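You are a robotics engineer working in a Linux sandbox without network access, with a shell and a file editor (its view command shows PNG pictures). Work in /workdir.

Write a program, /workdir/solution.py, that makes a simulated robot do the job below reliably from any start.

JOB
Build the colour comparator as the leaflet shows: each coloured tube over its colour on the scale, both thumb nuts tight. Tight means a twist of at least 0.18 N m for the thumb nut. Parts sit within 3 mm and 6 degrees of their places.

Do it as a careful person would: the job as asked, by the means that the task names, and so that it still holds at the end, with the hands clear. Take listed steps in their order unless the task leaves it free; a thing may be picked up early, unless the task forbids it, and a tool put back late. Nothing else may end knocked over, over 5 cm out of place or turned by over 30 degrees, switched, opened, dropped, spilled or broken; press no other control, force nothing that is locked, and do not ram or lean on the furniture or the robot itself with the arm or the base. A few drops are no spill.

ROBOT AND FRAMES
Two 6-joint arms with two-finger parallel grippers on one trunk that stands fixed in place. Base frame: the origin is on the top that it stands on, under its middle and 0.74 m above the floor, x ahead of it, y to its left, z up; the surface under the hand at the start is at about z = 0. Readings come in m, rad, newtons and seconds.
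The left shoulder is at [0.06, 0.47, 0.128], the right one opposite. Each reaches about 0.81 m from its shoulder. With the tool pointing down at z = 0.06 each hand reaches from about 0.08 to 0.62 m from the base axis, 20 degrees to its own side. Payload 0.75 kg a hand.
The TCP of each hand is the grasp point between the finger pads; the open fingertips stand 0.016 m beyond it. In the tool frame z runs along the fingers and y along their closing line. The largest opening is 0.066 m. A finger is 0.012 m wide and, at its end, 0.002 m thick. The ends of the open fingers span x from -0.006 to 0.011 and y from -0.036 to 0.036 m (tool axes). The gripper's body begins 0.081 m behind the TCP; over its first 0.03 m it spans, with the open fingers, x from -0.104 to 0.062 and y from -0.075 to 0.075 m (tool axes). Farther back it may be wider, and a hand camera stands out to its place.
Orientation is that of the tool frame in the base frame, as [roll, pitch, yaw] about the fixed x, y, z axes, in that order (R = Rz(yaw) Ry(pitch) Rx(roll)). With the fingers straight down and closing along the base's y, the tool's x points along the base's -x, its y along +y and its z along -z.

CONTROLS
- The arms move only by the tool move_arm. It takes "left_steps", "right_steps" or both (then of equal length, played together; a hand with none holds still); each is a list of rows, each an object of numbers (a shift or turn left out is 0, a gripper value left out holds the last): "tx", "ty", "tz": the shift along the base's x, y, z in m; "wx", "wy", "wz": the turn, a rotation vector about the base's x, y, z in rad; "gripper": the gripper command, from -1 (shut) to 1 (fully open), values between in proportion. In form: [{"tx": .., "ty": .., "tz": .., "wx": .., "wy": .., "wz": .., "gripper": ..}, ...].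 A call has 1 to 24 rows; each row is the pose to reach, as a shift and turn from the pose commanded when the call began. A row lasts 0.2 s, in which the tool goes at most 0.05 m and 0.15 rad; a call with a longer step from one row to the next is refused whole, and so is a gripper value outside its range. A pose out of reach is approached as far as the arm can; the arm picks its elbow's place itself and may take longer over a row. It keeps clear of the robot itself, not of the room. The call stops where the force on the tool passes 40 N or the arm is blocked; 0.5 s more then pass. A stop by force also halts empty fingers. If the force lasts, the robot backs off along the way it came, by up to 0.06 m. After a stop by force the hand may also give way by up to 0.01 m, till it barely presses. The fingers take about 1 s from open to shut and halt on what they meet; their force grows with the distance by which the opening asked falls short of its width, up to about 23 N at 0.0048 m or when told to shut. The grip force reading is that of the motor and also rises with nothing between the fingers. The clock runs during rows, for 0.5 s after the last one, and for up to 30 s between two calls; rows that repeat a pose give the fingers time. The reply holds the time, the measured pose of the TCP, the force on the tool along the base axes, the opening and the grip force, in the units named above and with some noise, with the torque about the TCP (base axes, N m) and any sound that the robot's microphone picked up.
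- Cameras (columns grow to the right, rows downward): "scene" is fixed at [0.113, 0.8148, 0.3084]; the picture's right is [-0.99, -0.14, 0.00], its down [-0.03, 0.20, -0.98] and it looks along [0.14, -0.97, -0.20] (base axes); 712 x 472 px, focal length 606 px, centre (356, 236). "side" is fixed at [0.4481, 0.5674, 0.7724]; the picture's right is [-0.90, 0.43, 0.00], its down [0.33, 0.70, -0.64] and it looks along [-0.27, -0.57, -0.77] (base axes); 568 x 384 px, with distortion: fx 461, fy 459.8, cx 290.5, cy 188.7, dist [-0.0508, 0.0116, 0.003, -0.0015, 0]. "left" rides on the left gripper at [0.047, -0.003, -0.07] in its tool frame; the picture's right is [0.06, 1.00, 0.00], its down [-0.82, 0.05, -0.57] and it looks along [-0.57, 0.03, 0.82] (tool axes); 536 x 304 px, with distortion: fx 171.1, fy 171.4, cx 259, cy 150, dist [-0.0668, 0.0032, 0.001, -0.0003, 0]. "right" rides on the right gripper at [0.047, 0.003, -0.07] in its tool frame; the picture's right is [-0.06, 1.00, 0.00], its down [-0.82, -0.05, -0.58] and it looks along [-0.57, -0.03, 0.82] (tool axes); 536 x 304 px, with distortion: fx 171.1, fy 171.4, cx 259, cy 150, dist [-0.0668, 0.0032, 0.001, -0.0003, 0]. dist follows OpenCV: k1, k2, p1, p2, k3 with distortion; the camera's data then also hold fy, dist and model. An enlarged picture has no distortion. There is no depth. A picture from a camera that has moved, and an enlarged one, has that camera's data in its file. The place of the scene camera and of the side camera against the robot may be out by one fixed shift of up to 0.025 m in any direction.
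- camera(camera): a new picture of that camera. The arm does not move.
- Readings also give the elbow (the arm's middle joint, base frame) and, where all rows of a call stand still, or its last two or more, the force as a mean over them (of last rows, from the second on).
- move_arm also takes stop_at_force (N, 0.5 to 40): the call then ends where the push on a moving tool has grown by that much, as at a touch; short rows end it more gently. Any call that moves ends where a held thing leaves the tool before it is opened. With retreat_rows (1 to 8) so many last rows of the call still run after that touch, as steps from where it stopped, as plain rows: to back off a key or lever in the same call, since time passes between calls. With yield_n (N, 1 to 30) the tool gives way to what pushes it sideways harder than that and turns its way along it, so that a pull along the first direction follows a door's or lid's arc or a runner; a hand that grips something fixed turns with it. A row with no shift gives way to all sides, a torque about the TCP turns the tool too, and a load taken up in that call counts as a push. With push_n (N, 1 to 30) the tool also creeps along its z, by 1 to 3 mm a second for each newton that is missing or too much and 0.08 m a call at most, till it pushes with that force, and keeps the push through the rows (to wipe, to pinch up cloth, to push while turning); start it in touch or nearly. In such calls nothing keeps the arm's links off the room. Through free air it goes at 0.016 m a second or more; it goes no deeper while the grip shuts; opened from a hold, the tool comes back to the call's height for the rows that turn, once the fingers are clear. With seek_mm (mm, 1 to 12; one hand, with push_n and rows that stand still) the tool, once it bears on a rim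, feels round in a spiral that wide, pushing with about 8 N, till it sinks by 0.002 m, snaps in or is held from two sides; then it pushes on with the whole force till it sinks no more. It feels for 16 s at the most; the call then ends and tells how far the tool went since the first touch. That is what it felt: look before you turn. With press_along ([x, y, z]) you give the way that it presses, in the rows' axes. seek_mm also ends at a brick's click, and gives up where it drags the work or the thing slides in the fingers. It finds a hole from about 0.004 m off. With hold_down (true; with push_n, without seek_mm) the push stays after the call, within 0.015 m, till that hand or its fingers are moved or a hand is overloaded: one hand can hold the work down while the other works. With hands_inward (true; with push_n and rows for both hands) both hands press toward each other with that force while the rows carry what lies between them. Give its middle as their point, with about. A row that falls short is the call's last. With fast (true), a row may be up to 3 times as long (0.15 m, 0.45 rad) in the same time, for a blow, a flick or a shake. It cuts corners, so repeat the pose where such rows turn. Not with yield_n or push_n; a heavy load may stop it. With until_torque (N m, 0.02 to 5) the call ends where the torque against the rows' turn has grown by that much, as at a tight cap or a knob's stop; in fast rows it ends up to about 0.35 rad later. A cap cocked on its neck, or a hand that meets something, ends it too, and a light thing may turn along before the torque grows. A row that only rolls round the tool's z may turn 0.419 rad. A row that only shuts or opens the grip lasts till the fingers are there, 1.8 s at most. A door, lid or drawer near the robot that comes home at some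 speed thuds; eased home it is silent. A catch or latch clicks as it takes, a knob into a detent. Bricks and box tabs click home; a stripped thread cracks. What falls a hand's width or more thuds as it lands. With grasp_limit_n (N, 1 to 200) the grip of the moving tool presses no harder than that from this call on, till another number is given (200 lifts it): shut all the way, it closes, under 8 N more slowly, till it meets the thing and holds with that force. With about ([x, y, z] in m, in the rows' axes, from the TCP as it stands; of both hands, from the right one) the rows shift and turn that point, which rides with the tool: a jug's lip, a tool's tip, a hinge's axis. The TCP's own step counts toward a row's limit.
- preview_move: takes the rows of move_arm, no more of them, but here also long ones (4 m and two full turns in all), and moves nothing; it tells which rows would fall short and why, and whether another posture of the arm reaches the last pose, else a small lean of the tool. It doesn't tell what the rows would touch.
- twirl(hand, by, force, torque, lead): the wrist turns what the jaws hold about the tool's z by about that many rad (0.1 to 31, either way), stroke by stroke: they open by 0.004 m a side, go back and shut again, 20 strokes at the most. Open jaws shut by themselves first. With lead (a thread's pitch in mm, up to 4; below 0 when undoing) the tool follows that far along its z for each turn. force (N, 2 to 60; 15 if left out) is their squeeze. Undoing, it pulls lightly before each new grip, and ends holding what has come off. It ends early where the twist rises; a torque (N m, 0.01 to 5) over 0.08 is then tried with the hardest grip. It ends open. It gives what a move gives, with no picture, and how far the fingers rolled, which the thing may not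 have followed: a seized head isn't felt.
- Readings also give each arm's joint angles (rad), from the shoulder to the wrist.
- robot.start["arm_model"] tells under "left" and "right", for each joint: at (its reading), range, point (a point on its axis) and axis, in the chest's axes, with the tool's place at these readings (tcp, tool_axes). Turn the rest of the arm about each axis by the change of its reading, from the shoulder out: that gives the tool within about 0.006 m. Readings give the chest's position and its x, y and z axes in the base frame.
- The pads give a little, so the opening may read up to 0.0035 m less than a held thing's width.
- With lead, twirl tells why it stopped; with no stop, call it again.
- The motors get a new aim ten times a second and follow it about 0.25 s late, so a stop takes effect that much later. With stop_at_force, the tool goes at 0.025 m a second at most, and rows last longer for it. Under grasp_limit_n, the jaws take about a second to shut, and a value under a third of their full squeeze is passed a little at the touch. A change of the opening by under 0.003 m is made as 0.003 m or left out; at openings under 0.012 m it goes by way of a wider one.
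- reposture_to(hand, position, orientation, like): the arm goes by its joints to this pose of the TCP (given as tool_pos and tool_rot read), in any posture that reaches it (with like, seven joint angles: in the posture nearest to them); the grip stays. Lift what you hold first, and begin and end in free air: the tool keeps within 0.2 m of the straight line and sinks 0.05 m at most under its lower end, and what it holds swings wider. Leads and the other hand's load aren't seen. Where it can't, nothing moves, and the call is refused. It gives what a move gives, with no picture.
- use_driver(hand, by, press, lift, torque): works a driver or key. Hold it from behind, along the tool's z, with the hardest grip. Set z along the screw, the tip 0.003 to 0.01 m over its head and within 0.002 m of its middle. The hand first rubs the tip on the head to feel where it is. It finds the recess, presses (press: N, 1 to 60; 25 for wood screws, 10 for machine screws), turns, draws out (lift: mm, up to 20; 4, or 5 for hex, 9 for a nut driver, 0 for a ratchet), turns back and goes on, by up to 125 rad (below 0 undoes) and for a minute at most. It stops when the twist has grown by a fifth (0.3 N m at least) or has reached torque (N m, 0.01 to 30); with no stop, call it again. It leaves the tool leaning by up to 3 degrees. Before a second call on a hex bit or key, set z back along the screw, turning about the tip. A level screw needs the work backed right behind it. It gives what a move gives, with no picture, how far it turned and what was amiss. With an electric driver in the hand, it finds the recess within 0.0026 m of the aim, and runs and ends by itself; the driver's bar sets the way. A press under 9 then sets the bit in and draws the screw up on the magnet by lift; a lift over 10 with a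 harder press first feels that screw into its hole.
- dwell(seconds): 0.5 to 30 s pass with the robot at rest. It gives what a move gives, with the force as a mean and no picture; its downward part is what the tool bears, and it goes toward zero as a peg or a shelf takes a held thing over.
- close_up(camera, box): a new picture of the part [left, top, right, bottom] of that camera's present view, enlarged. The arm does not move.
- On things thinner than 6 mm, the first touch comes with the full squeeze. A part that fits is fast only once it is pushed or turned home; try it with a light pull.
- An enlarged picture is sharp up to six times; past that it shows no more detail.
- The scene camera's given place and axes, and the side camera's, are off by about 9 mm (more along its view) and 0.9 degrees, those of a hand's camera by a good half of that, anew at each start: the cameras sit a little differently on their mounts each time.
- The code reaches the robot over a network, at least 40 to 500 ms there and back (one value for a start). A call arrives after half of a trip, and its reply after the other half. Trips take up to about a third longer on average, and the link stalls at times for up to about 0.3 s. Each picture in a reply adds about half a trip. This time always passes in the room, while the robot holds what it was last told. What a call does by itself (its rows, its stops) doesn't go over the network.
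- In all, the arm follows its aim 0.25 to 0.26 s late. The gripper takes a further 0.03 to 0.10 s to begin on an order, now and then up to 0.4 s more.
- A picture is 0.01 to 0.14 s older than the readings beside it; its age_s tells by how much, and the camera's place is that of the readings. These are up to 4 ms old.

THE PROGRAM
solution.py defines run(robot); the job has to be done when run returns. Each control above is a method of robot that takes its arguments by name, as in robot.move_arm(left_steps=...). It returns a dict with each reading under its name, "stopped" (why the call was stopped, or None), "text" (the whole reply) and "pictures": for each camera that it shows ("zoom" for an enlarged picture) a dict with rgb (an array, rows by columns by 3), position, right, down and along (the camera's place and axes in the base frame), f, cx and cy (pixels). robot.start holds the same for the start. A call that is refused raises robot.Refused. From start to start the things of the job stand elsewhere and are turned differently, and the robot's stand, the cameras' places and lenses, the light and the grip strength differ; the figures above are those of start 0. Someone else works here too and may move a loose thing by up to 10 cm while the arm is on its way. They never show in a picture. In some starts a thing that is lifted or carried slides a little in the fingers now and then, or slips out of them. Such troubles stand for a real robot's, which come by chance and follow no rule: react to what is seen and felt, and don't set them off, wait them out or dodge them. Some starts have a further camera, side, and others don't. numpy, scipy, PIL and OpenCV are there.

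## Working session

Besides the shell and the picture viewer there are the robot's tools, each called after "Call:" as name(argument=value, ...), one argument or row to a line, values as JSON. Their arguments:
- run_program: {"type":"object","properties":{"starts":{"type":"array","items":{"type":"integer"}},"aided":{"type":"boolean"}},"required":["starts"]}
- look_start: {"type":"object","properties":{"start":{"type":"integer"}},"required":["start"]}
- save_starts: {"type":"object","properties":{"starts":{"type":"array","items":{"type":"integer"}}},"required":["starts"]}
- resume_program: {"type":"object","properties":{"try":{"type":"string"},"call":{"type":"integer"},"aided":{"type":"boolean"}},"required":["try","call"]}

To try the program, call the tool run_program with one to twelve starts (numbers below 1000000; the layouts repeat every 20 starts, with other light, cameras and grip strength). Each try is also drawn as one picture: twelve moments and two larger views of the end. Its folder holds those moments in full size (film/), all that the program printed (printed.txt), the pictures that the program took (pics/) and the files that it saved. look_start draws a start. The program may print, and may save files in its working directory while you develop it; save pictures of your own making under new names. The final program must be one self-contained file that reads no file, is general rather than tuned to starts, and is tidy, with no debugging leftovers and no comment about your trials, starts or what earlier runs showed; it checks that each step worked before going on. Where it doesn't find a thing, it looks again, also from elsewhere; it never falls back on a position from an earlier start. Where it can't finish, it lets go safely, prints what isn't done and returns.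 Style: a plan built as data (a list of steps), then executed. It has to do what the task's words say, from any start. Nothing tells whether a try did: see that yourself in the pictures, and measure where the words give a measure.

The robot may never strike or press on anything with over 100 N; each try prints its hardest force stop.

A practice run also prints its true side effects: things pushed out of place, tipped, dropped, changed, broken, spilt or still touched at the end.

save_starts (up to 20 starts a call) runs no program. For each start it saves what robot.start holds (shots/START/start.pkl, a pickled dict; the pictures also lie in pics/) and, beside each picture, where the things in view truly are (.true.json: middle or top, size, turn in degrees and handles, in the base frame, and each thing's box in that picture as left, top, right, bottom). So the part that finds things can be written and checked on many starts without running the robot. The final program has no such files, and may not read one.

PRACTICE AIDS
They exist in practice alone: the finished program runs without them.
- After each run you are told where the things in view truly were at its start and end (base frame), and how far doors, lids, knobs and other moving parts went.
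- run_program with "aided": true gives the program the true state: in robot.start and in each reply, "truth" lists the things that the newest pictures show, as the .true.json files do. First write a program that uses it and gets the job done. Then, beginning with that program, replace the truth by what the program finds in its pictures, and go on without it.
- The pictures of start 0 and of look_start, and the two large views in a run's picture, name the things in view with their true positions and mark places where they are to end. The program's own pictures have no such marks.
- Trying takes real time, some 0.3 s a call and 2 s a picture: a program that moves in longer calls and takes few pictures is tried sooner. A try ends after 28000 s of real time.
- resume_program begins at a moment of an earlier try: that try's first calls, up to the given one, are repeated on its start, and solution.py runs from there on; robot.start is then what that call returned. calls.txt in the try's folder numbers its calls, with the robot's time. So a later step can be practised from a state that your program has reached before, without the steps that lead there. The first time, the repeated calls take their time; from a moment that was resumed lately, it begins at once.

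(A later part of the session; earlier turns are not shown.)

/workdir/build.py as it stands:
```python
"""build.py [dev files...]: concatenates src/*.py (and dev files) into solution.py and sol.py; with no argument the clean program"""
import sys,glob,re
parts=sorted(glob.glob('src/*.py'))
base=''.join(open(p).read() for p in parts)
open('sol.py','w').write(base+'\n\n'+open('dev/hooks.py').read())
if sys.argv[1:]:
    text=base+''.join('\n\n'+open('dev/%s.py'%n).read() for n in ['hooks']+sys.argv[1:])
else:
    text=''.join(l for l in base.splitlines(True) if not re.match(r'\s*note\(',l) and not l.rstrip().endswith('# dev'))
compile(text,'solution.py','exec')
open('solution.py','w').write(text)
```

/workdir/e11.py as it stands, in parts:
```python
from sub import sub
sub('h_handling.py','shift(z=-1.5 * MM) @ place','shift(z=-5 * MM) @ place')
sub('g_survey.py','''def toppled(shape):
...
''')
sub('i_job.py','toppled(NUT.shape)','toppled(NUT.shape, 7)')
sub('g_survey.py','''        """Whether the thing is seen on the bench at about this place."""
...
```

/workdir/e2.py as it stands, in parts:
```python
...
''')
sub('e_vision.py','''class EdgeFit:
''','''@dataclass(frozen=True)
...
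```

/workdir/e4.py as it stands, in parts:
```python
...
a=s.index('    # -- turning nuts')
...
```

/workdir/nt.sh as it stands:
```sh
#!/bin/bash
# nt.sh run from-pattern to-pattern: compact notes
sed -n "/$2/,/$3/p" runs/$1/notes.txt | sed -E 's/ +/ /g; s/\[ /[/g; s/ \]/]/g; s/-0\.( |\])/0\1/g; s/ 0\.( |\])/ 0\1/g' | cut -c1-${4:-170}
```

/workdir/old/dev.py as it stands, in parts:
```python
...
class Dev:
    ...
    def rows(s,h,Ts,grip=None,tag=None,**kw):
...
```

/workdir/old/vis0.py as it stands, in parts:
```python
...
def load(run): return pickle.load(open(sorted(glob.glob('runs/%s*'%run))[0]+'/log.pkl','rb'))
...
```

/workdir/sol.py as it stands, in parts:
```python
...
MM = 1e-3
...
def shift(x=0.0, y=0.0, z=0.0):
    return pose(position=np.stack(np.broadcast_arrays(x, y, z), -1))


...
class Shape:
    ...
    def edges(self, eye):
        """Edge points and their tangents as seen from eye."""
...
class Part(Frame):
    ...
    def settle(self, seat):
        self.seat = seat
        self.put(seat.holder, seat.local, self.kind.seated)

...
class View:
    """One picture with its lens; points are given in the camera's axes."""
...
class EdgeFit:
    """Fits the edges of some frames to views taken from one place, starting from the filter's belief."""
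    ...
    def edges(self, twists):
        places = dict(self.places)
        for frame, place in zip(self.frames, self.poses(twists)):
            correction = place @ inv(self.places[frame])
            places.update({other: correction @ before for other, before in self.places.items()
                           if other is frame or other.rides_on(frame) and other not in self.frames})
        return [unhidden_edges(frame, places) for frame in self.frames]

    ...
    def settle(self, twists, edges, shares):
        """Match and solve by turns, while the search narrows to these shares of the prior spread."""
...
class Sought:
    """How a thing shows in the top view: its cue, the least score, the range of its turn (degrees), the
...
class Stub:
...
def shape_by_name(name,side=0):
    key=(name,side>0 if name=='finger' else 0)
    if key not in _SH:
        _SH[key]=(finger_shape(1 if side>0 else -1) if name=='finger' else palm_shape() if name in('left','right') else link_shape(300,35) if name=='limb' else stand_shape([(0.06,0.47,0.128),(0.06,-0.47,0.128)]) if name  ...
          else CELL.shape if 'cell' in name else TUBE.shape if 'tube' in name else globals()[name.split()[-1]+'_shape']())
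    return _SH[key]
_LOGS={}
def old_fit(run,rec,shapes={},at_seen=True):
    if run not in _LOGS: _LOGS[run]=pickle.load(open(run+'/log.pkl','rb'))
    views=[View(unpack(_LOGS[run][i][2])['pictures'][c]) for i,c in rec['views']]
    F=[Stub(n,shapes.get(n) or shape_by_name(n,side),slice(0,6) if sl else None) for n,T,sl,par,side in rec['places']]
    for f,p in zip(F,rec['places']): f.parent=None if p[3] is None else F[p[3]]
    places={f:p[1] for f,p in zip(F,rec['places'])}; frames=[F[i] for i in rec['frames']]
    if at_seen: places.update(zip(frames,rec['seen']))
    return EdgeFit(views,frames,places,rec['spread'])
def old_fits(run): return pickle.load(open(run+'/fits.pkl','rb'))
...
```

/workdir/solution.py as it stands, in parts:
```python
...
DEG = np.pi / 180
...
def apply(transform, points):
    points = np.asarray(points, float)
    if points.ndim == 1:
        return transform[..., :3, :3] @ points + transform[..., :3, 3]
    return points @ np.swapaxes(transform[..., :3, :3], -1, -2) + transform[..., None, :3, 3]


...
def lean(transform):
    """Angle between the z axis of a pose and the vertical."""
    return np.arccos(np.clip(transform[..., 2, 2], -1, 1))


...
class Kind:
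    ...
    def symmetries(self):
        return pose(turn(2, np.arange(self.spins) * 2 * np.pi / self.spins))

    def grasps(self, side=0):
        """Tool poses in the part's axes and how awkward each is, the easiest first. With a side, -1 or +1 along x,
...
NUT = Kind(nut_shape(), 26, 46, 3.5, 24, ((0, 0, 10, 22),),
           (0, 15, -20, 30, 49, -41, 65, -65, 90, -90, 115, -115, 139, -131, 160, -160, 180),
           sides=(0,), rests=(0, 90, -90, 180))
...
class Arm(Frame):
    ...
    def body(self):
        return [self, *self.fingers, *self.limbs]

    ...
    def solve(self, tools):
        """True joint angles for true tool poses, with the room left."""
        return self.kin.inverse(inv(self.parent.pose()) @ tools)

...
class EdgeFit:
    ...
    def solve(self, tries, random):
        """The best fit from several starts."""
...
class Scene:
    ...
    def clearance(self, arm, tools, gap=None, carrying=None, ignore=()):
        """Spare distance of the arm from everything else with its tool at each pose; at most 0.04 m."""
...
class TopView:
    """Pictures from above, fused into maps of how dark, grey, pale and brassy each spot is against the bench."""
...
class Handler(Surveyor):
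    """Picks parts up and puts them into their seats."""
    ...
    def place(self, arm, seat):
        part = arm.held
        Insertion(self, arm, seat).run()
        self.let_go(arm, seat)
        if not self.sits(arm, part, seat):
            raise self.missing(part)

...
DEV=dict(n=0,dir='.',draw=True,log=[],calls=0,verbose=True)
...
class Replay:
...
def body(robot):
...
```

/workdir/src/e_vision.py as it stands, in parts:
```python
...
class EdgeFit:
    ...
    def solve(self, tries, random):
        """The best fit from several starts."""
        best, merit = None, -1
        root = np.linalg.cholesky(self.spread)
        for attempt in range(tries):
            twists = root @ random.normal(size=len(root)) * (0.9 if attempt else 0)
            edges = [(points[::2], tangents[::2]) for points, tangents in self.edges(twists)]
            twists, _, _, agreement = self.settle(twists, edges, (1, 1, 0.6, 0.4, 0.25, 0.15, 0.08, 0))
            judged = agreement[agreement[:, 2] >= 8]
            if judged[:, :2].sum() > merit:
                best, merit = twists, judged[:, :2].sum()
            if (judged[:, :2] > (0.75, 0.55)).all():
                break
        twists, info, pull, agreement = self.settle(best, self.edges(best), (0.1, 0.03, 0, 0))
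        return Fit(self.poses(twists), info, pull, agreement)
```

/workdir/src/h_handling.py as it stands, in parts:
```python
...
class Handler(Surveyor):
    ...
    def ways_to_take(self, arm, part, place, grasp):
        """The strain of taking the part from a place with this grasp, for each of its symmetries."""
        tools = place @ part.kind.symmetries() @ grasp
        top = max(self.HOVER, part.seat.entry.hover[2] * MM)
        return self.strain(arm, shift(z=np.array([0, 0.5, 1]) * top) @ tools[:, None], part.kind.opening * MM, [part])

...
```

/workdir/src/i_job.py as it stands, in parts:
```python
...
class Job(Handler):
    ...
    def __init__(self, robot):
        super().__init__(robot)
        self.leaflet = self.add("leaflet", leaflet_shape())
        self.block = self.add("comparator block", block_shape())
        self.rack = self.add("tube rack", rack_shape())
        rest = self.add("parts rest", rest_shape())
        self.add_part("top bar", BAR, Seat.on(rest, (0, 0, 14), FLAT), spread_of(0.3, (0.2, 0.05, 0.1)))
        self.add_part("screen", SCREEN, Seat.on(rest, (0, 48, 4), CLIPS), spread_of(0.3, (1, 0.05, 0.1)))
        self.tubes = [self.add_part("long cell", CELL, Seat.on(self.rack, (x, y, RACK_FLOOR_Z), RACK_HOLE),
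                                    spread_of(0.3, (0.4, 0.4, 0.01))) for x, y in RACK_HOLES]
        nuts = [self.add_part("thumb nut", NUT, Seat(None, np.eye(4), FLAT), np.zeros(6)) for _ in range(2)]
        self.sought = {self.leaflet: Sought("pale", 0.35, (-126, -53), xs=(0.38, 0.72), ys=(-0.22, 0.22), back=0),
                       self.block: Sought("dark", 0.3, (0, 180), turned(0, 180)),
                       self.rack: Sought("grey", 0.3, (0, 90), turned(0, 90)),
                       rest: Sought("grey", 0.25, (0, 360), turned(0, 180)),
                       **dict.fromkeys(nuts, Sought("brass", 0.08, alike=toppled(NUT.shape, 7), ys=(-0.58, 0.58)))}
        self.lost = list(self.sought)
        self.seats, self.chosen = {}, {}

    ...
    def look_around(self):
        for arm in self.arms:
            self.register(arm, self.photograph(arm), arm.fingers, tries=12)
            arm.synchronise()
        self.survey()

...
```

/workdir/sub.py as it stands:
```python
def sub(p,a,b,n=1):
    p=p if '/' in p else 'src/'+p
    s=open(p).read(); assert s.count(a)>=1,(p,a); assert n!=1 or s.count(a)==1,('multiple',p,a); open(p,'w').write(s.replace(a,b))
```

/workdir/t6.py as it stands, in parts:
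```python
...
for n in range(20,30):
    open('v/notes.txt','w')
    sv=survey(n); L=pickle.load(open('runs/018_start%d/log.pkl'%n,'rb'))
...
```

```bash
cd /workdir && ./nt.sh 031_start81 '^\[390\] ==' '^\[434\]' 150 | head -50; ./nt.sh 031_start81 'calibrate the right' 'place the leaflet' 190 | head; grep -n 'fit' runs/031_start81/notes.txt | sed -n 1,22p | sed -E 's/ +/ /g' | cut -c1-210
```

```text
[390] == thumb_nut right strain 1.7 tilt 0 at [2. 0 19.5]
[396] fit 342 0.1s thumb nut 0.21/0.15/182 d[-0.3 1.8 0 0.1 0 0]
[396] fit 343 0.0s thumb nut 0.93/0.85/180 d[3.4 -7.3 0.6 0.3 -0.3 0]
[399] fit 344 0.0s thumb nut 0.94/0.90/180 d[-0.5 0.2 -0.1 0.2 0.1 0]
[400] grasp err [-0.49 -0.35 -4.05 0.25 -0.02 0.22]
[404] fit 345 0.0s thumb nut 0.22/0.13/126 d[0 -0.6 0.4 0 0.4 0]
[404] in hand [1.11 0 4.16 0 -0.09 0] gap 23.3
[404] short 0 strain 0.4
[406] own view 1.2242730443208596
[414] fit 346 0.0s comparator block 0.85/0.69/300 d[-2.9 0.4 1.5 0.1 0 0]
[414] fit 347 0.1s comparator block 0.63/0.52/457 d[0.6 -3.9 -0.3 -0.3 -0.2 -0.2]
[414] fit 348 0.0s thumb nut 0.25/0.21/132 d[-1.6 0.4 -0.7 0 -0.4 0]
[414] fit 349 0.0s thumb nut 0.60/0.51/80 d[0.7 0 1.2 0.1 -1.1 0]
[414] fit 350 0.2s thumb nut 0.33/0.24/148 d[-4.6 -0.5 8.3 0.1 -6.7 0]
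[414] fit 351 0.2s thumb nut 0.59/0.50/80 d[0.7 0 1.2 0.1 -1.3 0]
[414] ANEW 0 0
[414] TROUBLE the thumb nut is not seen in the fingers
[417] short 0 strain 1.0
[421] own view 2.8110369783936897
[428] fit 352 0.1s comparator block 0.52/0.42/754 d[1.3 0.4 -1.2 -0.1 -0.3 -0.1]
[428] fit 353 0.1s comparator block 0.68/0.53/627 d[1.9 -3.2 3.2 -0.5 0 0.]
[428] fit 354 0.0s thumb nut 0.19/0.12/126 d[-0.1 -0.5 0.4 0 1.3 0]
[428] fit 355 0.0s thumb nut 0.63/0.47/152 d[-0.2 0.1 -1.7 -0.6 2.1 0]
[428] fit 356 0.2s thumb nut 0.38/0.34/136 d[-4.3 -1.4 6.6 0 3.2 0.1]
[428] fit 357 0.2s thumb nut 0.58/0.53/202 d[-7.5 0.2 0 -0.1 1.3 0]
[428] ANEW 1 0
[434] fit 358 0.1s comparator block 0.47/0.33/714 d[-0.2 1. 0.1 0.2 0.1 0.1]
1:[1] fit 1 0.0s finger 1.00/1.00/33 d[-5.3 -1. 7.6 0.1 -0.1 0.4] | finger 1.00/1.00/33 d[-5.8 -1. 7.7 0.2 -0.1 0.4]
2:[3] fit 2 0.0s finger 1.00/1.00/33 d[-0. -3.7 -4.2 0.3 0.1 1.2] | finger 0.76/0.48/33 d[-1.7 -3.6 -4. 0.3 0.1 1.2]
6:[38] fit 3 1.4s comparator block 0.58/0.39/1400 d[ -4. -5.5 -15.8 -2.3 1.1 3.6]
7:[38] fit 4 0.0s comparator block 0.95/0.90/1400 d[-1.7 5.1 -7.7 -0.3 -1.3 3.4]
9:[43] fit 5 0.3s comparator block 0.77/0.66/702 d[ 9.1 -13.3 10. -1.8 -3. 0.9] | finger 1.00/1.00/33 d[ 0. 0. 0. 0.1 -0.1 0.1] | finger 1.00/1.00/33 d[-0.1 0. 0.1 0.1 -0.1 0.1]
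10:[46] fit 6 0.0s comparator block 0.74/0.64/630 d[-1.6 -1.3 -3.4 0.4 0.7 0.4] | finger 1.00/1.00/33 d[-0. -0. 0.1 -0. 0.2 -0. ] | finger 1.00/1.00/33 d[-0. -0. 0. 0. 0.2 -0. ]
11:[50] fit 7 0.0s comparator block 0.82/0.69/623 d[-0.7 -1. 0.1 -0.1 0.3 -0.2] | finger 1.00/1.00/33 d[ 0. -0. 0. -0.1 -0.1 -0. ] | finger 1.00/1.00/33 d[-0. 0. -0.1 -0.1 -0.1 -0. ]
12:[53] fit 8 0.3s comparator block 0.67/0.58/625 d[ 0.1 -0.5 0.3 -0.3 -0. 0. ] | finger 1.00/1.00/33 d[ 0. -0. 0. 0. 0. 0.] | finger 1.00/1.00/33 d[-0.1 0. 0. 0. 0. 0. ]
13:[58] fit 9 0.0s comparator block 0.88/0.81/649 d[ 1.2 2. -1.3 -0. -0.1 -0.2] | finger 0.94/0.93/33 d[ 0.1 0. -0.1 0.2 -0.1 0.2] | finger 0.76/0.53/33 d[-0.2 0.1 0.1 0.2 -0.1 0.2]
14:[62] fit 10 0.1s comparator block 0.93/0.79/701 d[-5.2 -3.5 0.4 0.4 0.1 -0.1] | finger 1.00/1.00/33 d[-0.1 -0.2 0.3 0. 0.3 -0. ] | finger 0.70/0.57/33 d[-0.2 -0. 0.2 0. 0.3 -0. ]
15:[66] fit 11 0.3s comparator block 0.86/0.72/683 d[ 3.3 -2.9 -0.2 -0.3 -0.1 -0.1] | finger 1.00/1.00/33 d[ 0.2 0. -0. 0.1 0. 0.1] | finger 0.67/0.52/33 d[-0.1 0.1 0. 0.1 0. 0.1]
16:[69] fit 12 0.2s comparator block 0.97/0.75/464 d[-3.3 -3. -1.6 0.2 -0. 0.1] | finger 1.00/1.00/33 d[ 0. -0.1 0.1 -0.1 0.1 -0.1] | finger 0.61/0.50/33 d[ 0.1 0. -0. -0.1 0.1 -0.1]
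17:[69] fit 13 0.0s comparator block 0.97/0.75/471 d[-3.4 -3. -1.7 0.2 -0. 0.1] | finger 1.00/1.00/33 d[-0. -0.1 0.1 -0.1 0.1 -0.1]
22:[75] fit 14 0.0s tube rack 0.92/0.89/302 d[ 0.1 1.2 -1.5 0.1 -0.1 0.1]
23:[75] fit 15 0.5s tube rack 0.33/0.25/308 d[-4.9 2.8 0.4 0.3 0.3 -0.8]
28:[81] fit 16 1.7s parts rest 0.63/0.49/186 d[-0.4 1.3 -0.8 -0.1 0.5 1.4] | top bar 0.98/0.95/532 d[-0.2 1.1 -0.4 -0.2 0.6 1.3] | screen 0.99/0.98/274 d[-1.4 1.1 -0.8 -0.4 0.5 1.3]
29:[81] fit 17 1.7s parts rest 0.49/0.39/182 d[ 4.8 -32.7 -1.2 0. -0. 1.3] | top bar 0.62/0.11/532 d[ 4.7 -31.2 -1.4 0. -0. 1.3] | screen 0.53/0.43/278 d[ 3.8 -32.5 -1.3 5.5 -0. 1.3]
35:[85] fit 18 0.0s thumb nut 0.91/0.84/186 d[ 0. 5.2 -1.2 0. -0. -0. ]
36:[85] fit 19 0.0s thumb nut 0.93/0.81/184 d[ 0.2 5.4 -2.4 0.6 -0.6 0. ]
37:[85] fit 20 0.1s thumb nut 0.93/0.74/184 d[ 11.6 6.5 -1. 5.4 -49.8 0.1]
38:[85] fit 21 0.1s thumb nut 0.72/0.31/182 d[ 14.5 2.9 0.7 -3.1 -47.7 0. ]
39:[85] fit 22 0.1s thumb nut 0.93/0.81/184 d[ 13.6 -1.2 1.9 -5.1 -45.9 0.1]
```

```bash
cd /workdir && python3 - <<'EOF'
import cv2,numpy as np
d='runs/031_start81/'
ims=[cv2.resize(cv2.imread(d+'fit%03d.jpg'%k),(1200,340)) for k in(344,345,349)]
cv2.imwrite('v/o.jpg',np.vstack(ims))
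EOF
grep -E 'grasp err|in hand' runs/031_start81/notes.txt | sed -E 's/ +/ /g'; cat ge.py | head -20
```

```text
[106] grasp err [ 1.84 -0.51 -4.82 -0.19 -0.03 0.32]
[110] in hand [-2.03 0. 4.74 0. -0.37 0. ] gap 23.3
[135] grasp err [ 0.9 0.6 -4.81 0.11 0.1 0.53]
[139] in hand [2.38 0. 4.66 0. 0.17 0. ] gap 14.7
[155] grasp err [ 3.88 -0.64 -2.68 -0.15 0.24 0.79]
[159] in hand [-3.97 -0.07 4.53 -0.22 7.84 0.15] gap 23.3
[293] grasp err [ 0.65 0.35 -1.92 -0.17 0.1 -0.44]
[297] in hand [-1.13 0.06 -1.07 -0.09 -0.55 0.01] gap 25.0
[400] grasp err [-0.49 -0.35 -4.05 0.25 -0.02 0.22]
[404] in hand [ 1.11 0. 4.16 0. -0.09 0. ] gap 23.3
"""ge.py runs: grasp errors per kind"""
import sys,re,os,numpy as np,collections
D=collections.defaultdict(list)
for run in sys.argv[1:]:
    if not os.path.exists(run+'/notes.txt'): continue
    N=open(run+'/notes.txt').read().split('\n'); kind=None
    for i,l in enumerate(N):
        if '] == ' in l: kind=l.split()[2].split('_')[-1]; tilt=l.split()[7]
        if 'grasp err' in l:
            e=np.array(l.split('[')[2].split(']')[0].split(),float); D[kind].append(e)
            nxt=[m for m in N[i+1:i+400] if 'TROUBLE' in m or '] == ' in m or 'STEP' in m][:1]
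            if nxt and ('left the tool' in nxt[0] or 'between' in nxt[0]) or abs(e[2])>3: print(run[5:],l.split()[0],kind,tilt,e[:3],nxt and nxt[0][:70])
for k,v in D.items(): v=np.array(v); print(k,len(v),'mean',v[:,:3].mean(0).round(1),'sd',v[:,:3].std(0).round(1),'max',np.abs(v[:,:3]).max(0))
```

View /workdir/v/o.jpg

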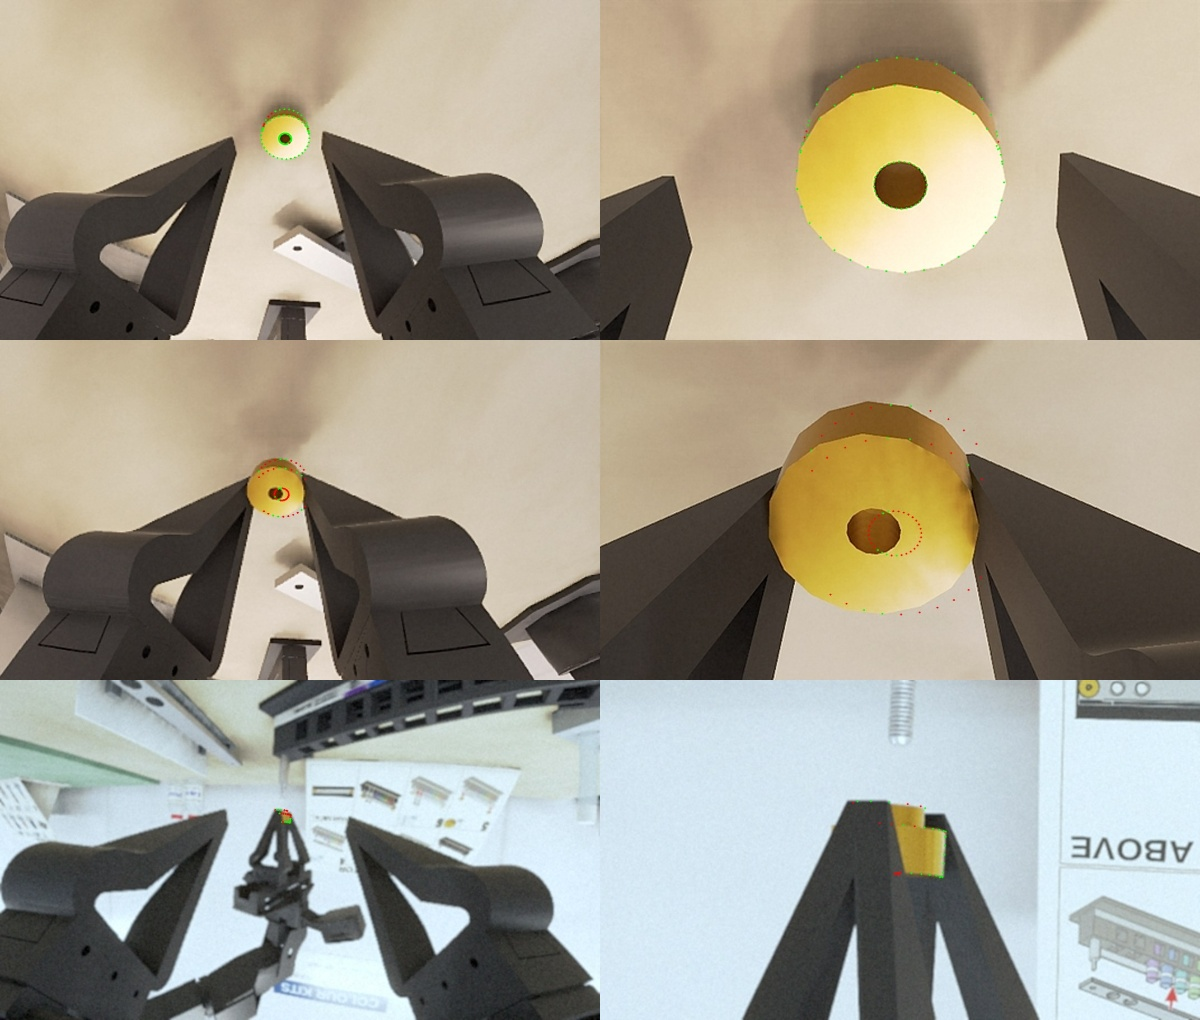

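```bash
cd /workdir && for f in runs/02[3-9]*/notes.txt runs/031*/notes.txt; do echo -n "$(basename $(dirname $f) | sed 's/_start/:/') "; grep -E '^\[[0-9]+\] fit [0-9]+ [0-9.]+s finger' $f | head -3 | grep -oE 'finger [0-9.]+/[0-9.]+' | sed 's/finger //; s/1.00/1/g; s/0\././g' | tr '\n' ' '; echo; done | paste - - - | column -t -s$'\t'; cp runs/031_start81/fit002.jpg v/o.jpg
```

```text
bash: column: command not found
```

View /workdir/v/o.jpg

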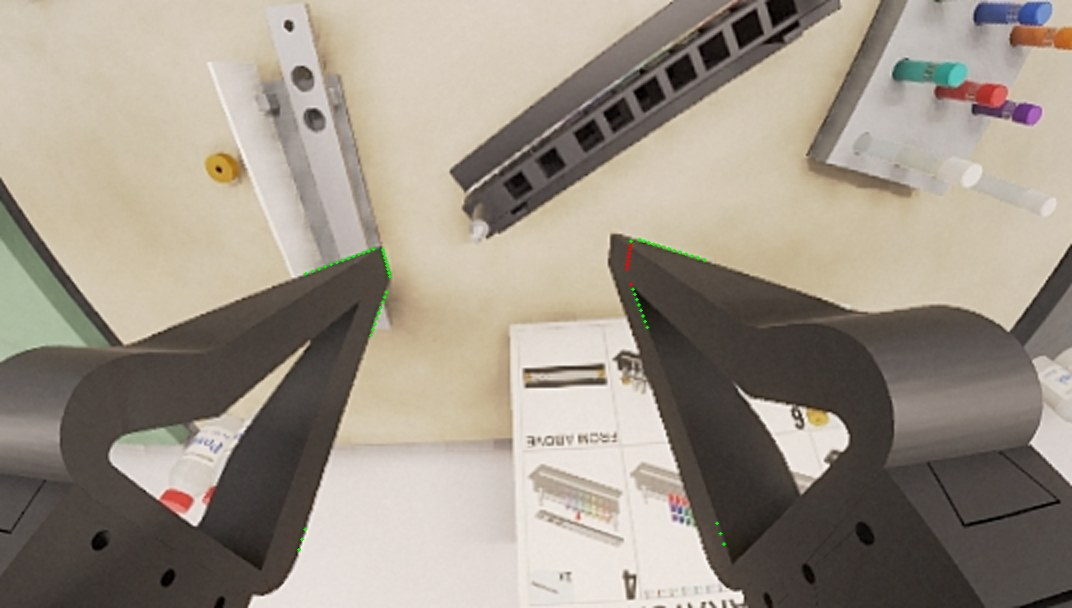

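```bash
cd /workdir && cat > t22.py <<'EOF'
from sol import *
import sol,glob,sys,re
EdgeFit.solve=sol._solve
cases=[]
for run in sorted(glob.glob('runs/0[23]*_start*')):
    if not os.path.exists(run+'/fits.pkl') or run[5:8]<'021': continue
    F=[f for f in old_fits(run)[:4] if f['places'][f['frames'][0]][0]=='finger' and len(f['frames'])==2][:2]
    for f in F: cases.append((run,f['ag'][:,:2].min(0),old_fit(run,f,at_seen=False)))
    sol._LOGS.clear()
print(len(cases),[(r[5:],a) for r,a,_ in cases if a[0]<0.95])
import copyreg
pickle.dump([(r,E.views[0].image.astype(np.uint8),E.views[0].focal,E.views[0].centre,E.views[0].dist,[E.places[f] for f in E.frames],E.spread) for r,a,E in cases],open('v/fingers.pkl','wb'))
EOF
OMP_NUM_THREADS=1 python3 t22.py
```

```text
76 [('021_start45', array([0.94, 0.92])), ('023_start51', array([0.94, 0.92])), ('025_start46', array([0.73, 0.72])), ('025_start46', array([0.88, 0.85])), ('026_start64', array([0.94, 0.91])), ('026_start65', array([0.94, 0.87])), ('026_start66', array([0.85, 0.79])), ('026_start69', array([0.94, 0.91])), ('027_start89', array([0.88, 0.83])), ('028_start89', array([0.88, 0.83])), ('029_start89', array([0.88, 0.83])), ('031_start81', array([0.76, 0.48])), ('031_start95', array([0.94, 0.87]))]
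```

```bash
cd /workdir && cat > t23.py <<'EOF'
from sol import *
import sol,sys
EdgeFit.solve=sol._solve
C=pickle.load(open('v/fingers.pkl','rb')); rng=np.random.default_rng(1); rows=[]
for r,im,foc,cen,dist,P,S in C[int(sys.argv[1])::2]:
    V=View(dict(rgb=im,f=foc[0],fy=foc[1],cx=cen[0]+.5,cy=cen[1]+.5,dist=dist))
    F=[Stub('finger',shape_by_name('finger',s),None) for s in(-1,1)]; E=EdgeFit([V],F,dict(zip(F,P)),S)
    root=np.linalg.cholesky(S); res=[]
    for a in range(60):
        tw=root@rng.normal(size=12)*(0.9 if a else 0)
        ed=[(p[::2],t[::2]) for p,t in E.edges(tw)]
        tw,_,_,ag=E.settle(tw,ed,(1,1,.6,.4,.25,.15,.08,0)); res.append((ag[:,:2].sum(),*ag[:,:2].min(0),*tw[:3]/MM,*tw[6:9]/MM))
    res=np.array(res); b=res[res[:,0].argmax()]; good=np.abs(res[:,3:]-b[3:]).max(1)<1.2
    f=res[~good][res[~good,0].argmax()] if (~good).any() else np.zeros(9)
    rows.append((good.mean(),b[0],b[1],b[2],f[0],f[1],f[2],np.abs(f[3:]-b[3:]).max()))
    if good.mean()<0.3 or b[1]<0.9 or f[1]>0.8: print(r[5:],'p %.2f best %.2f %.2f/%.2f false %.2f %.2f/%.2f off %.1f'%rows[-1],b[3:6])
print(np.percentile(rows,(0,10,50,90,100),axis=0))
EOF
export OMP_NUM_THREADS=1; (python3 t23.py 0 > v/a.txt 2>&1 & python3 t23.py 1 > v/b.txt 2>&1; wait); cat v/a.txt v/b.txt
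```

```text
025_start46 p 0.87 best 3.42 0.71/0.72 false 2.68 0.41/0.27 off 9.6 [-3.22 -2.08  6.45]
026_start61 p 0.93 best 4.00 1.00/1.00 false 3.42 0.82/0.60 off 9.0 [-1.05  0.28 -1.6 ]
031_start81 p 0.80 best 4.00 1.00/1.00 false 3.31 0.82/0.62 off 9.7 [-5.33 -1.03  7.6 ]
[[ 0.32  3.42  0.71  0.66  0.    0.    0.    1.37]
 [ 0.57  3.63  0.94  0.71  2.    0.29  0.18  2.44]
 [ 0.79  4.    1.    1.    2.65  0.59  0.34  8.56]
 [ 0.93  4.    1.    1.    3.11  0.76  0.5  10.04]
 [ 1.    4.    1.    1.    3.42  0.82  0.62 26.36]]
023_start53 p 0.10 best 4.00 1.00/1.00 false 2.45 0.47/0.26 off 9.7 [ 7.88  7.45 -2.18]
025_start46 p 0.87 best 3.61 0.82/0.78 false 3.10 0.59/0.51 off 7.8 [-1.8  -2.3   0.46]
027_start89 p 0.70 best 3.58 0.82/0.76 false 3.07 0.59/0.48 off 5.1 [ 3.4  -2.5  -2.73]
028_start89 p 0.63 best 3.58 0.82/0.76 false 3.13 0.59/0.54 off 5.0 [ 3.4  -2.5  -2.74]
029_start89 p 0.65 best 3.58 0.82/0.76 false 3.13 0.59/0.54 off 5.1 [ 3.4  -2.5  -2.73]
[[ 0.1   3.58  0.82  0.76  1.38  0.24  0.17  2.76]
 [ 0.52  3.67  0.91  0.85  2.25  0.38  0.21  5.12]
 [ 0.77  4.    1.    1.    2.77  0.65  0.34  8.71]
 [ 0.91  4.    1.    1.    3.11  0.72  0.53 10.54]
 [ 0.95  4.    1.    1.    3.37  0.76  0.68 12.07]]
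```

```bash
cd /workdir && cat > t24.py <<'EOF'
import solution as M
from solution import *
DEV['dir']='v'; DEV['draw']=False
_m=TopView.matches; K=[]
def m(self,frames,sought):
    if frames[0].name=='leaflet':
        o=_m(self,frames,replace(sought,least=0.1)); K.append(np.uint8(255*self.cues['pale'][::-1,::-1]))
    return _m(self,frames,sought)
TopView.matches=m
_c=Handler.choose_grasp
def c(self,part,place,seat):
    o=_c(self,part,place,seat)
    if DEV['calls']>=305 and np.isinf(o[0]):
        print('nut',apply(place,NUT.shape.centre)/MM,place[:3,2],'doubted',self.doubted,self.lost)
        for arm in self.arms:
            for g in NUT.grasps()[0]:
                T=place@NUT.symmetries()@g; ok=(np.pi-lean(T)<self.MOST_LEAN)&(arm.solve(T)[1]>0.03)
                if ok.any():
                    cl=self.clearance(arm,T[ok],0.046,carrying=[],ignore=[part]+arm.partner.body()); tip=min(apply(T[ok][cl.argmax()],f.shape.skin+(0,s*.023,0))[:,2].min() for s,f in zip((-1,1),arm.fingers))
                    print(arm.name[0],'%.0f:%.1f/%.1f'%(180-lean(g)/DEG,cl.max()/MM,tip/MM),end=' ')
        cv2.imwrite('v/o.jpg',np.hstack(K[:3]+K[-1:])); raise SystemExit
    return o
Handler.choose_grasp=c
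open('v/notes.txt','w')
body(Replay('runs/031_start95'))
EOF
OMP_NUM_THREADS=1 python3 t24.py; echo; grep 'match leaflet' v/notes.txt | head -20; python3 - <<'EOF'
import pickle
L=pickle.load(open('/workdir/runs/031_start95/log.pkl','rb'))
print([(t['centre'],t['tilt'],t['yaw']) for t in L[303][2]['truth'] if t['name']=='thumb nut'])
print({(tuple(t['centre']),t['yaw']) for _,_,r in L for t in r.get('truth') or [] if t['name']=='leaflet'})
EOF
grep -h 'match leaflet' runs/02[3-9]*/notes.txt | awk '{if($1!=p||1){k=$1; if(k!=p) printf "%s ", $4; p=k}}'
```

```text
trouble: the leaflet was not found
trouble: the leaflet was not found
trouble: the leaflet was not found
trouble: no arm can bring the thumb nut to its place
trouble: no arm can bring the thumb nut to its place
trouble: no arm can bring the thumb nut to its place
trouble: no arm can bring the thumb nut to its place
trouble: no arm can bring the thumb nut to its place
trouble: no arm can bring the thumb nut to its place
trouble: no arm can bring the thumb nut to its place
trouble: no arm can bring the thumb nut to its place

[0] match leaflet 0.33 [ 668. -120.  -81.]
[0] match leaflet 0.22 [496. 188. -75.]
[0] match leaflet 0.19 [624.  12. -75.]
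[0] match leaflet 0.13 [384. -80. -63.]
[0] match leaflet 0.35 [ 672. -128.  -81.]
[0] match leaflet 0.23 [500. 192. -72.]
[0] match leaflet 0.19 [628.   4. -81.]
[0] match leaflet 0.14 [380. -76. -66.]
[0] match leaflet 0.34 [652. -76. -75.]
[0] match leaflet 0.25 [492. 188. -75.]
[0] match leaflet 0.25 [ 688. -212.  -81.]
[0] match leaflet 0.12 [380. -76. -63.]
[0] match leaflet 0.37 [664. -76. -81.]
[0] match leaflet 0.27 [ 684. -216.  -84.]
[0] match leaflet 0.20 [496. 188. -75.]
[0] match leaflet 0.13 [620. 128. -78.]
[0] match leaflet 0.37 [664. -76. -81.]
[0] match leaflet 0.53 [624. -84. -81.]
[0] match leaflet 0.28 [ 648. -220.  -81.]
[0] match leaflet 0.27 [592. 124. -81.]
[([0.321, -0.077, 0.115], 0, -115.0), ([0.272, 0.173, 0.012], 90, -119.0)]
{((0.634, -0.086, 0.133), -82.0)}
0.71 0.79 0.39 0.63 0.48 0.70 0.45 0.58 0.40 0.67 0.56 0.72 0.59 0.81 0.64 0.77 0.54 0.68 0.56 0.73 0.44 0.72 0.64 0.76 0.55 0.71 0.56 0.75 0.59 0.84 0.51 0.71 0.59 0.72 0.75 0.78 0.58 0.73 0.42 0.65 0.55 0.76 0.53 0.77 0.54 0.57 0.55 0.76 0.57 0.60 0.54 0.75 0.57 0.60 0.54 0.75 0.57 0.60 0.51 0.72 Traceback (most recent call last):
  File "/workdir/solution.py", line 2196, in perform
    return step.action(self, *step.arguments)
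           ~~~~~~~~~~~^^^^^^^^^^^^^^^^^^^^^^^
  File "/workdir/solution.py", line 2178, in install
    self.transfer(self.chosen[place], seat)
    ~~~~~~~~~~~~~^^^^^^^^^^^^^^^^^^^^^^^^^^
  File "/workdir/solution.py", line 1942, in transfer
    self.pick(part, seat)
    ~~~~~~~~~^^^^^^^^^^^^
  File "/workdir/solution.py", line 1884, in pick
    raise Trouble(f"no arm can bring the {part.name} to its place")
solution.Trouble: no arm can bring the thumb nut to its place

The above exception was the direct cause of the following exception:

Traceback (most recent call last):
  File "/workdir/t24.py", line 25, in <module>
    body(Replay('runs/031_start95'))
    ~~~~^^^^^^^^^^^^^^^^^^^^^^^^^^^^
  File "/workdir/solution.py", line 2405, in body
    job.perform(Step('x',Job.install,('thumb nut',stud)))
    ~~~~~~~~~~~^^^^^^^^^^^^^^^^^^^^^^^^^^^^^^^^^^^^^^^^^^
  File "/workdir/solution.py", line 2201, in perform
    raise Trouble(str(trouble)) from trouble
solution.Trouble: no arm can bring the thumb nut to its place
```

View /workdir/v/o.jpg

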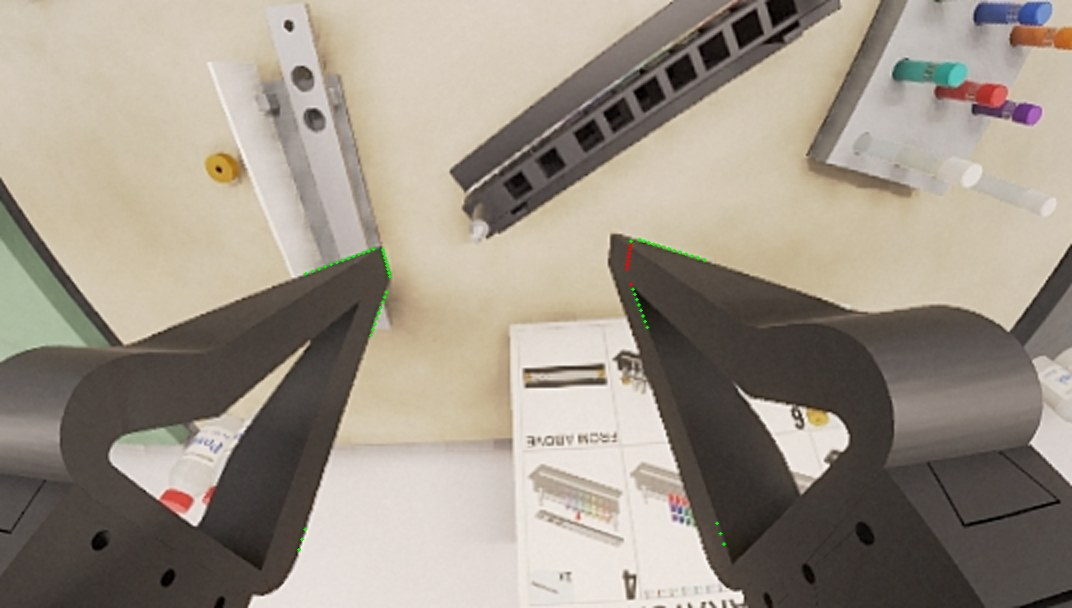

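```bash
cd /workdir && sed -i "s/DEV\['calls'\]>=305/self.robot.i>=305/; s/cv2.imwrite('v\/o.jpg',np.hstack(K\[:3\]+K\[-1:\])); //" t24.py && OMP_NUM_THREADS=1 python3 t24.py 2>&1 | grep -v trouble; grep -E '^\[(299|303)\] fit' runs/031_start95/notes.txt | sed -n '16p;25p;33p;34p' | sed -E 's/ +/ /g'
```

```text
nut [268.35 173.    10.13] [ 0.88 -0.48 -0.01] doubted [] []
l 30:-42.7/0.8 l 41:-3.2/-3.2 l 49:-0.6/-0.6 l 65:-1.2/-1.2 l 65:-2.8/-2.8 l 90:-0.7/-0.7 l 90:-0.7/-0.7 l 115:-2.8/-2.8 l 115:-1.1/-1.1 l 131:-0.6/-0.6 l 139:-3.1/-3.1 l 90:0.2/0.2 l 90:0.1/0.1 r 41:-25.6/-13.2 r 49:-12.6/-11.2 r 65:-7.0/-7.0 r 65:-8.5/-8.5 r 90:-11.2/-11.2 r 90:-11.2/-11.2 r 115:-12.9/-12.9 r 115:-11.5/-11.5 r 90:-17.9/0.5 r 90:-1.8/-1.8 
[299] fit 171 0.0s thumb nut 0.83/0.60/222 d[ 3.1 7.6 1.2 44.8 3.1 0. ]
[303] fit 180 0.1s thumb nut 0.79/0.85/198 d[ -3.4 -3.4 1.6 -24.4 40. 0. ]
[303] fit 188 0.0s thumb nut 0.80/0.84/196 d[ 2.3 -2.7 1.1 -22.2 0.5 0.1]
[303] fit 189 0.0s thumb nut 0.80/0.83/196 d[ 2.3 2.7 1.1 22.8 0.5 0.1]
```

```bash
cd /workdir && cat > v/ed.py <<'EOF'
from sub import sub
sub('e_vision.py','(judged[:, :2] > (0.75, 0.55)).all()','(judged[:, :2] > (0.92, 0.7)).all()')
sub('i_job.py','arm.fingers, tries=12)','arm.fingers, tries=80)')
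sub('i_job.py','Sought("pale", 0.35,','Sought("pale", 0.24,')
sub('h_handling.py','''        tools = place @ part.kind.symmetries() @ grasp
        top =''','''        under_bench = min(apply(place, part.shape.corners)[:, 2].min(), 0)
        tools = shift(z=-under_bench) @ place @ part.kind.symmetries() @ grasp
        top =''')
EOF
PYTHONPATH=. python3 v/ed.py && python3 build.py main face
```

```text
(no output)
```

Call:
run_program(
  starts=[81,95],
  aided=true,
)

```text
start 81: the program ran to its end; ended at 512 s after 298 calls; force stops 0; side effects: none; picture: runs/032_start81/film.png
truly, at the start (base frame, m): comparator block middle [0.306, -0.033, 0.057], turned -59.0 degrees; red standard tube middle [0.293, 0.246, 0.04], turned -103.0 degrees; orange standard tube middle [0.245, 0.308, 0.04], turned -103.0 degrees; yellow standard tube middle [0.351, 0.233, 0.04], turned -103.0 degrees; green standard tube middle [0.223, 0.21, 0.04], turned -103.0 degrees; teal standard tube middle [0.282, 0.197, 0.04], turned -103.0 degrees; blue standard tube middle [0.234, 0.259, 0.04], turned -103.0 degrees; purple standard tube middle [0.304, 0.295, 0.04], turned -103.0 degrees; long sample cell middle [0.362, 0.281, 0.064], turned -103.0 degrees; long sample cell middle [0.34, 0.184, 0.064], turned -103.0 degrees; milky screen middle [0.364, -0.331, 0.029], turned 177.0 degrees; top bar middle [0.366, -0.283, 0.018], turned 177.0 degrees; thumb nut middle [0.327, -0.388, 0.008], turned -12.0 degrees; thumb nut middle [0.516, -0.426, 0.008], turned 24.0 degrees; tube block middle [0.293, 0.246, 0.014], turned -103.0 degrees; parts rest middle [0.365, -0.305, 0.01], turned 177.0 degrees
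truly, at the end (base frame, m): comparator block middle [0.305, -0.033, 0.057], turned -59.0 degrees; red standard tube middle [0.293, 0.246, 0.04], turned -103.0 degrees; orange standard tube middle [0.245, 0.308, 0.04], turned -103.0 degrees; yellow standard tube middle [0.351, 0.233, 0.04], turned -103.0 degrees; green standard tube middle [0.223, 0.21, 0.04], turned -103.0 degrees; teal standard tube middle [0.282, 0.197, 0.04], turned -103.0 degrees; blue standard tube middle [0.234, 0.259, 0.04], turned -103.0 degrees; purple standard tube middle [0.304, 0.295, 0.04], turned -103.0 degrees; long sample cell middle [0.362, 0.281, 0.064], turned -103.0 degrees; long sample cell middle [0.34, 0.184, 0.064], turned -103.0 degrees; milky screen middle [0.364, -0.331, 0.029], turned 177.0 degrees; top bar middle [0.366, -0.283, 0.018], turned 177.0 degrees; thumb nut middle [0.233, 0.08, 0.115], turned -36.0 degrees; thumb nut middle [0.373, -0.149, 0.115], turned 114.0 degrees; parts rest middle [0.365, -0.305, 0.01], turned 177.0 degrees; tube block middle [0.293, 0.246, 0.014], turned -103.0 degrees
calls 298 cpu 61

start 95: the program ran to its end; ended at 447 s after 323 calls; force stops 0; side effects: none; picture: runs/032_start95/film.png
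truly, at the start (base frame, m): comparator block middle [0.227, 0.019, 0.057], turned 133.0 degrees; red standard tube middle [0.451, 0.31, 0.04], turned -79.0 degrees; orange standard tube middle [0.382, 0.348, 0.04], turned -79.0 degrees; yellow standard tube middle [0.51, 0.322, 0.04], turned -79.0 degrees; green standard tube middle [0.401, 0.25, 0.04], turned -79.0 degrees; teal standard tube middle [0.46, 0.261, 0.04], turned -79.0 degrees; blue standard tube middle [0.392, 0.299, 0.04], turned -79.0 degrees; purple standard tube middle [0.441, 0.359, 0.04], turned -79.0 degrees; long sample cell middle [0.5, 0.371, 0.064], turned -79.0 degrees; long sample cell middle [0.519, 0.272, 0.064], turned -79.0 degrees; milky screen middle [0.341, -0.282, 0.029], turned -161.0 degrees; top bar middle [0.325, -0.237, 0.018], turned -161.0 degrees; thumb nut middle [0.285, -0.374, 0.008], turned -143.0 degrees; thumb nut middle [0.422, 0.002, 0.008], turned 162.0 degrees; tube block middle [0.451, 0.31, 0.014], turned -79.0 degrees; parts rest middle [0.333, -0.258, 0.01], turned -161.0 degrees
truly, at the end (base frame, m): comparator block middle [0.227, 0.019, 0.057], turned 133.0 degrees; red standard tube middle [0.451, 0.31, 0.04], turned -79.0 degrees; orange standard tube middle [0.382, 0.348, 0.04], turned -79.0 degrees; yellow standard tube middle [0.51, 0.322, 0.04], turned -79.0 degrees; green standard tube middle [0.401, 0.25, 0.04], turned -79.0 degrees; teal standard tube middle [0.46, 0.261, 0.04], turned -79.0 degrees; blue standard tube middle [0.392, 0.299, 0.04], turned -79.0 degrees; purple standard tube middle [0.441, 0.359, 0.04], turned -79.0 degrees; long sample cell middle [0.5, 0.371, 0.064], turned -79.0 degrees; long sample cell middle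 [0.519, 0.272, 0.064], turned -79.0 degrees; milky screen middle [0.341, -0.282, 0.029], turned -161.0 degrees; top bar middle [0.325, -0.237, 0.018], turned -161.0 degrees; thumb nut middle [0.321, -0.077, 0.115], turned 111.0 degrees; thumb nut middle [0.136, 0.117, 0.115], turned 156.0 degrees; parts rest middle [0.333, -0.258, 0.01], turned -161.0 degrees; tube block middle [0.451, 0.31, 0.014], turned -79.0 degrees
trouble: no arm can bring the thumb nut to its place
calls 323 cpu 64
```

```bash
cd /workdir && for s in 81 95; do echo "#### $s"; grep -E 'STAGED|TROUBLE|==|set down|in hand|JAM|WIGGLE' runs/032_start$s/notes.txt | sed -E 's/ +/ /g; s/0\.([0-9])/.\1/g' | cut -c1-105 | uniq; done
```

```text
#### 81
[97] == thumb_nut right strain 3.3 tilt 41 at [ 6.76 0. 16.23]
[110] in hand [-.38 -.13 -.74 -.09 -.26 -.04] gap 23.4
[113] set down -90 [183.85 -65.85 13. ] onward 25.044832469544083
[126] STAGED 90
[126] == thumb_nut right strain 27.5 tilt 90 at [-6.5 2. 7.5]
[139] in hand [ .26 -.01 .15 -.07 .02 .11] gap 14.7
[141] set down 90 [189.96 -37.29 13. ] onward 3.9000782776006018
[146] == thumb_nut right strain 3.9 tilt 49 at [-4.73 0. 2.79]
[160] in hand [ 1.79 .05 -1.16 .03 .04 -.01] gap 23.3
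[194] == thumb_nut right strain 3.9 tilt 41 at [ 6.76 0. 16.23]
[210] in hand [-.82 -.09 .04 .07 1.62 .04] gap 24.6
[213] set down -90 [207.36 -98.34 13. ] onward 25.030099623182487
[226] STAGED 91
[226] == thumb_nut right strain 27.3 tilt 90 at [-6.5 2. 7.5]
[239] in hand [-1.15 .07 -.76 .11 -.45 .04] gap 14.7
[242] set down 90 [192.8 -27.11 13. ] onward 3.67482941878954
[247] == thumb_nut right strain 3.7 tilt 49 at [-4.73 0. 2.79]
[260] in hand [-.23 .07 .04 .09 .28 -.06] gap 23.4
#### 95
[101] == thumb_nut right strain 3.2 tilt 41 at [ 6.76 0. 16.23]
[116] in hand [-.24 .05 -1.34 -.02 .06 -.01] gap 24.8
[118] set down -90 [ 193.35 -15.59 13. ] onward 25.027146663247752
[135] STAGED 91
[135] == thumb_nut right strain 27.3 tilt 90 at [-6.5 -2. 7.5]
[148] in hand [-1.04 -.12 -1.65 -.12 -.27 .18] gap 14.6
[150] set down 90 [183.72 -77.23 13. ] onward 3.998572591509846
[155] == thumb_nut right strain 4.0 tilt 41 at [ 6.76 0. 16.23]
[168] in hand [-.73 -.03 .06 -0. 1.64 0. ] gap 23.5
[209] == thumb_nut right strain 4.1 tilt 41 at [ 6.76 0. 16.23]
[217] TROUBLE staging the thumb nut is not seen where it should be
[270] STAGED 0
[270] TROUBLE no arm can bring the thumb nut to its place
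[272] == thumb_nut left strain 1.7 tilt 0 at [ 2. 0. 19.5]
[286] in hand [.84 .05 .34 .02 .43 0. ] gap 24.8
```

```bash
cd /workdir && python3 build.py main && rm -rf src_v033 && cp -r src src_v033 && df -h /workdir | tail -1
```

```text
/dev/vda        252G   15G   67G  18% /
```

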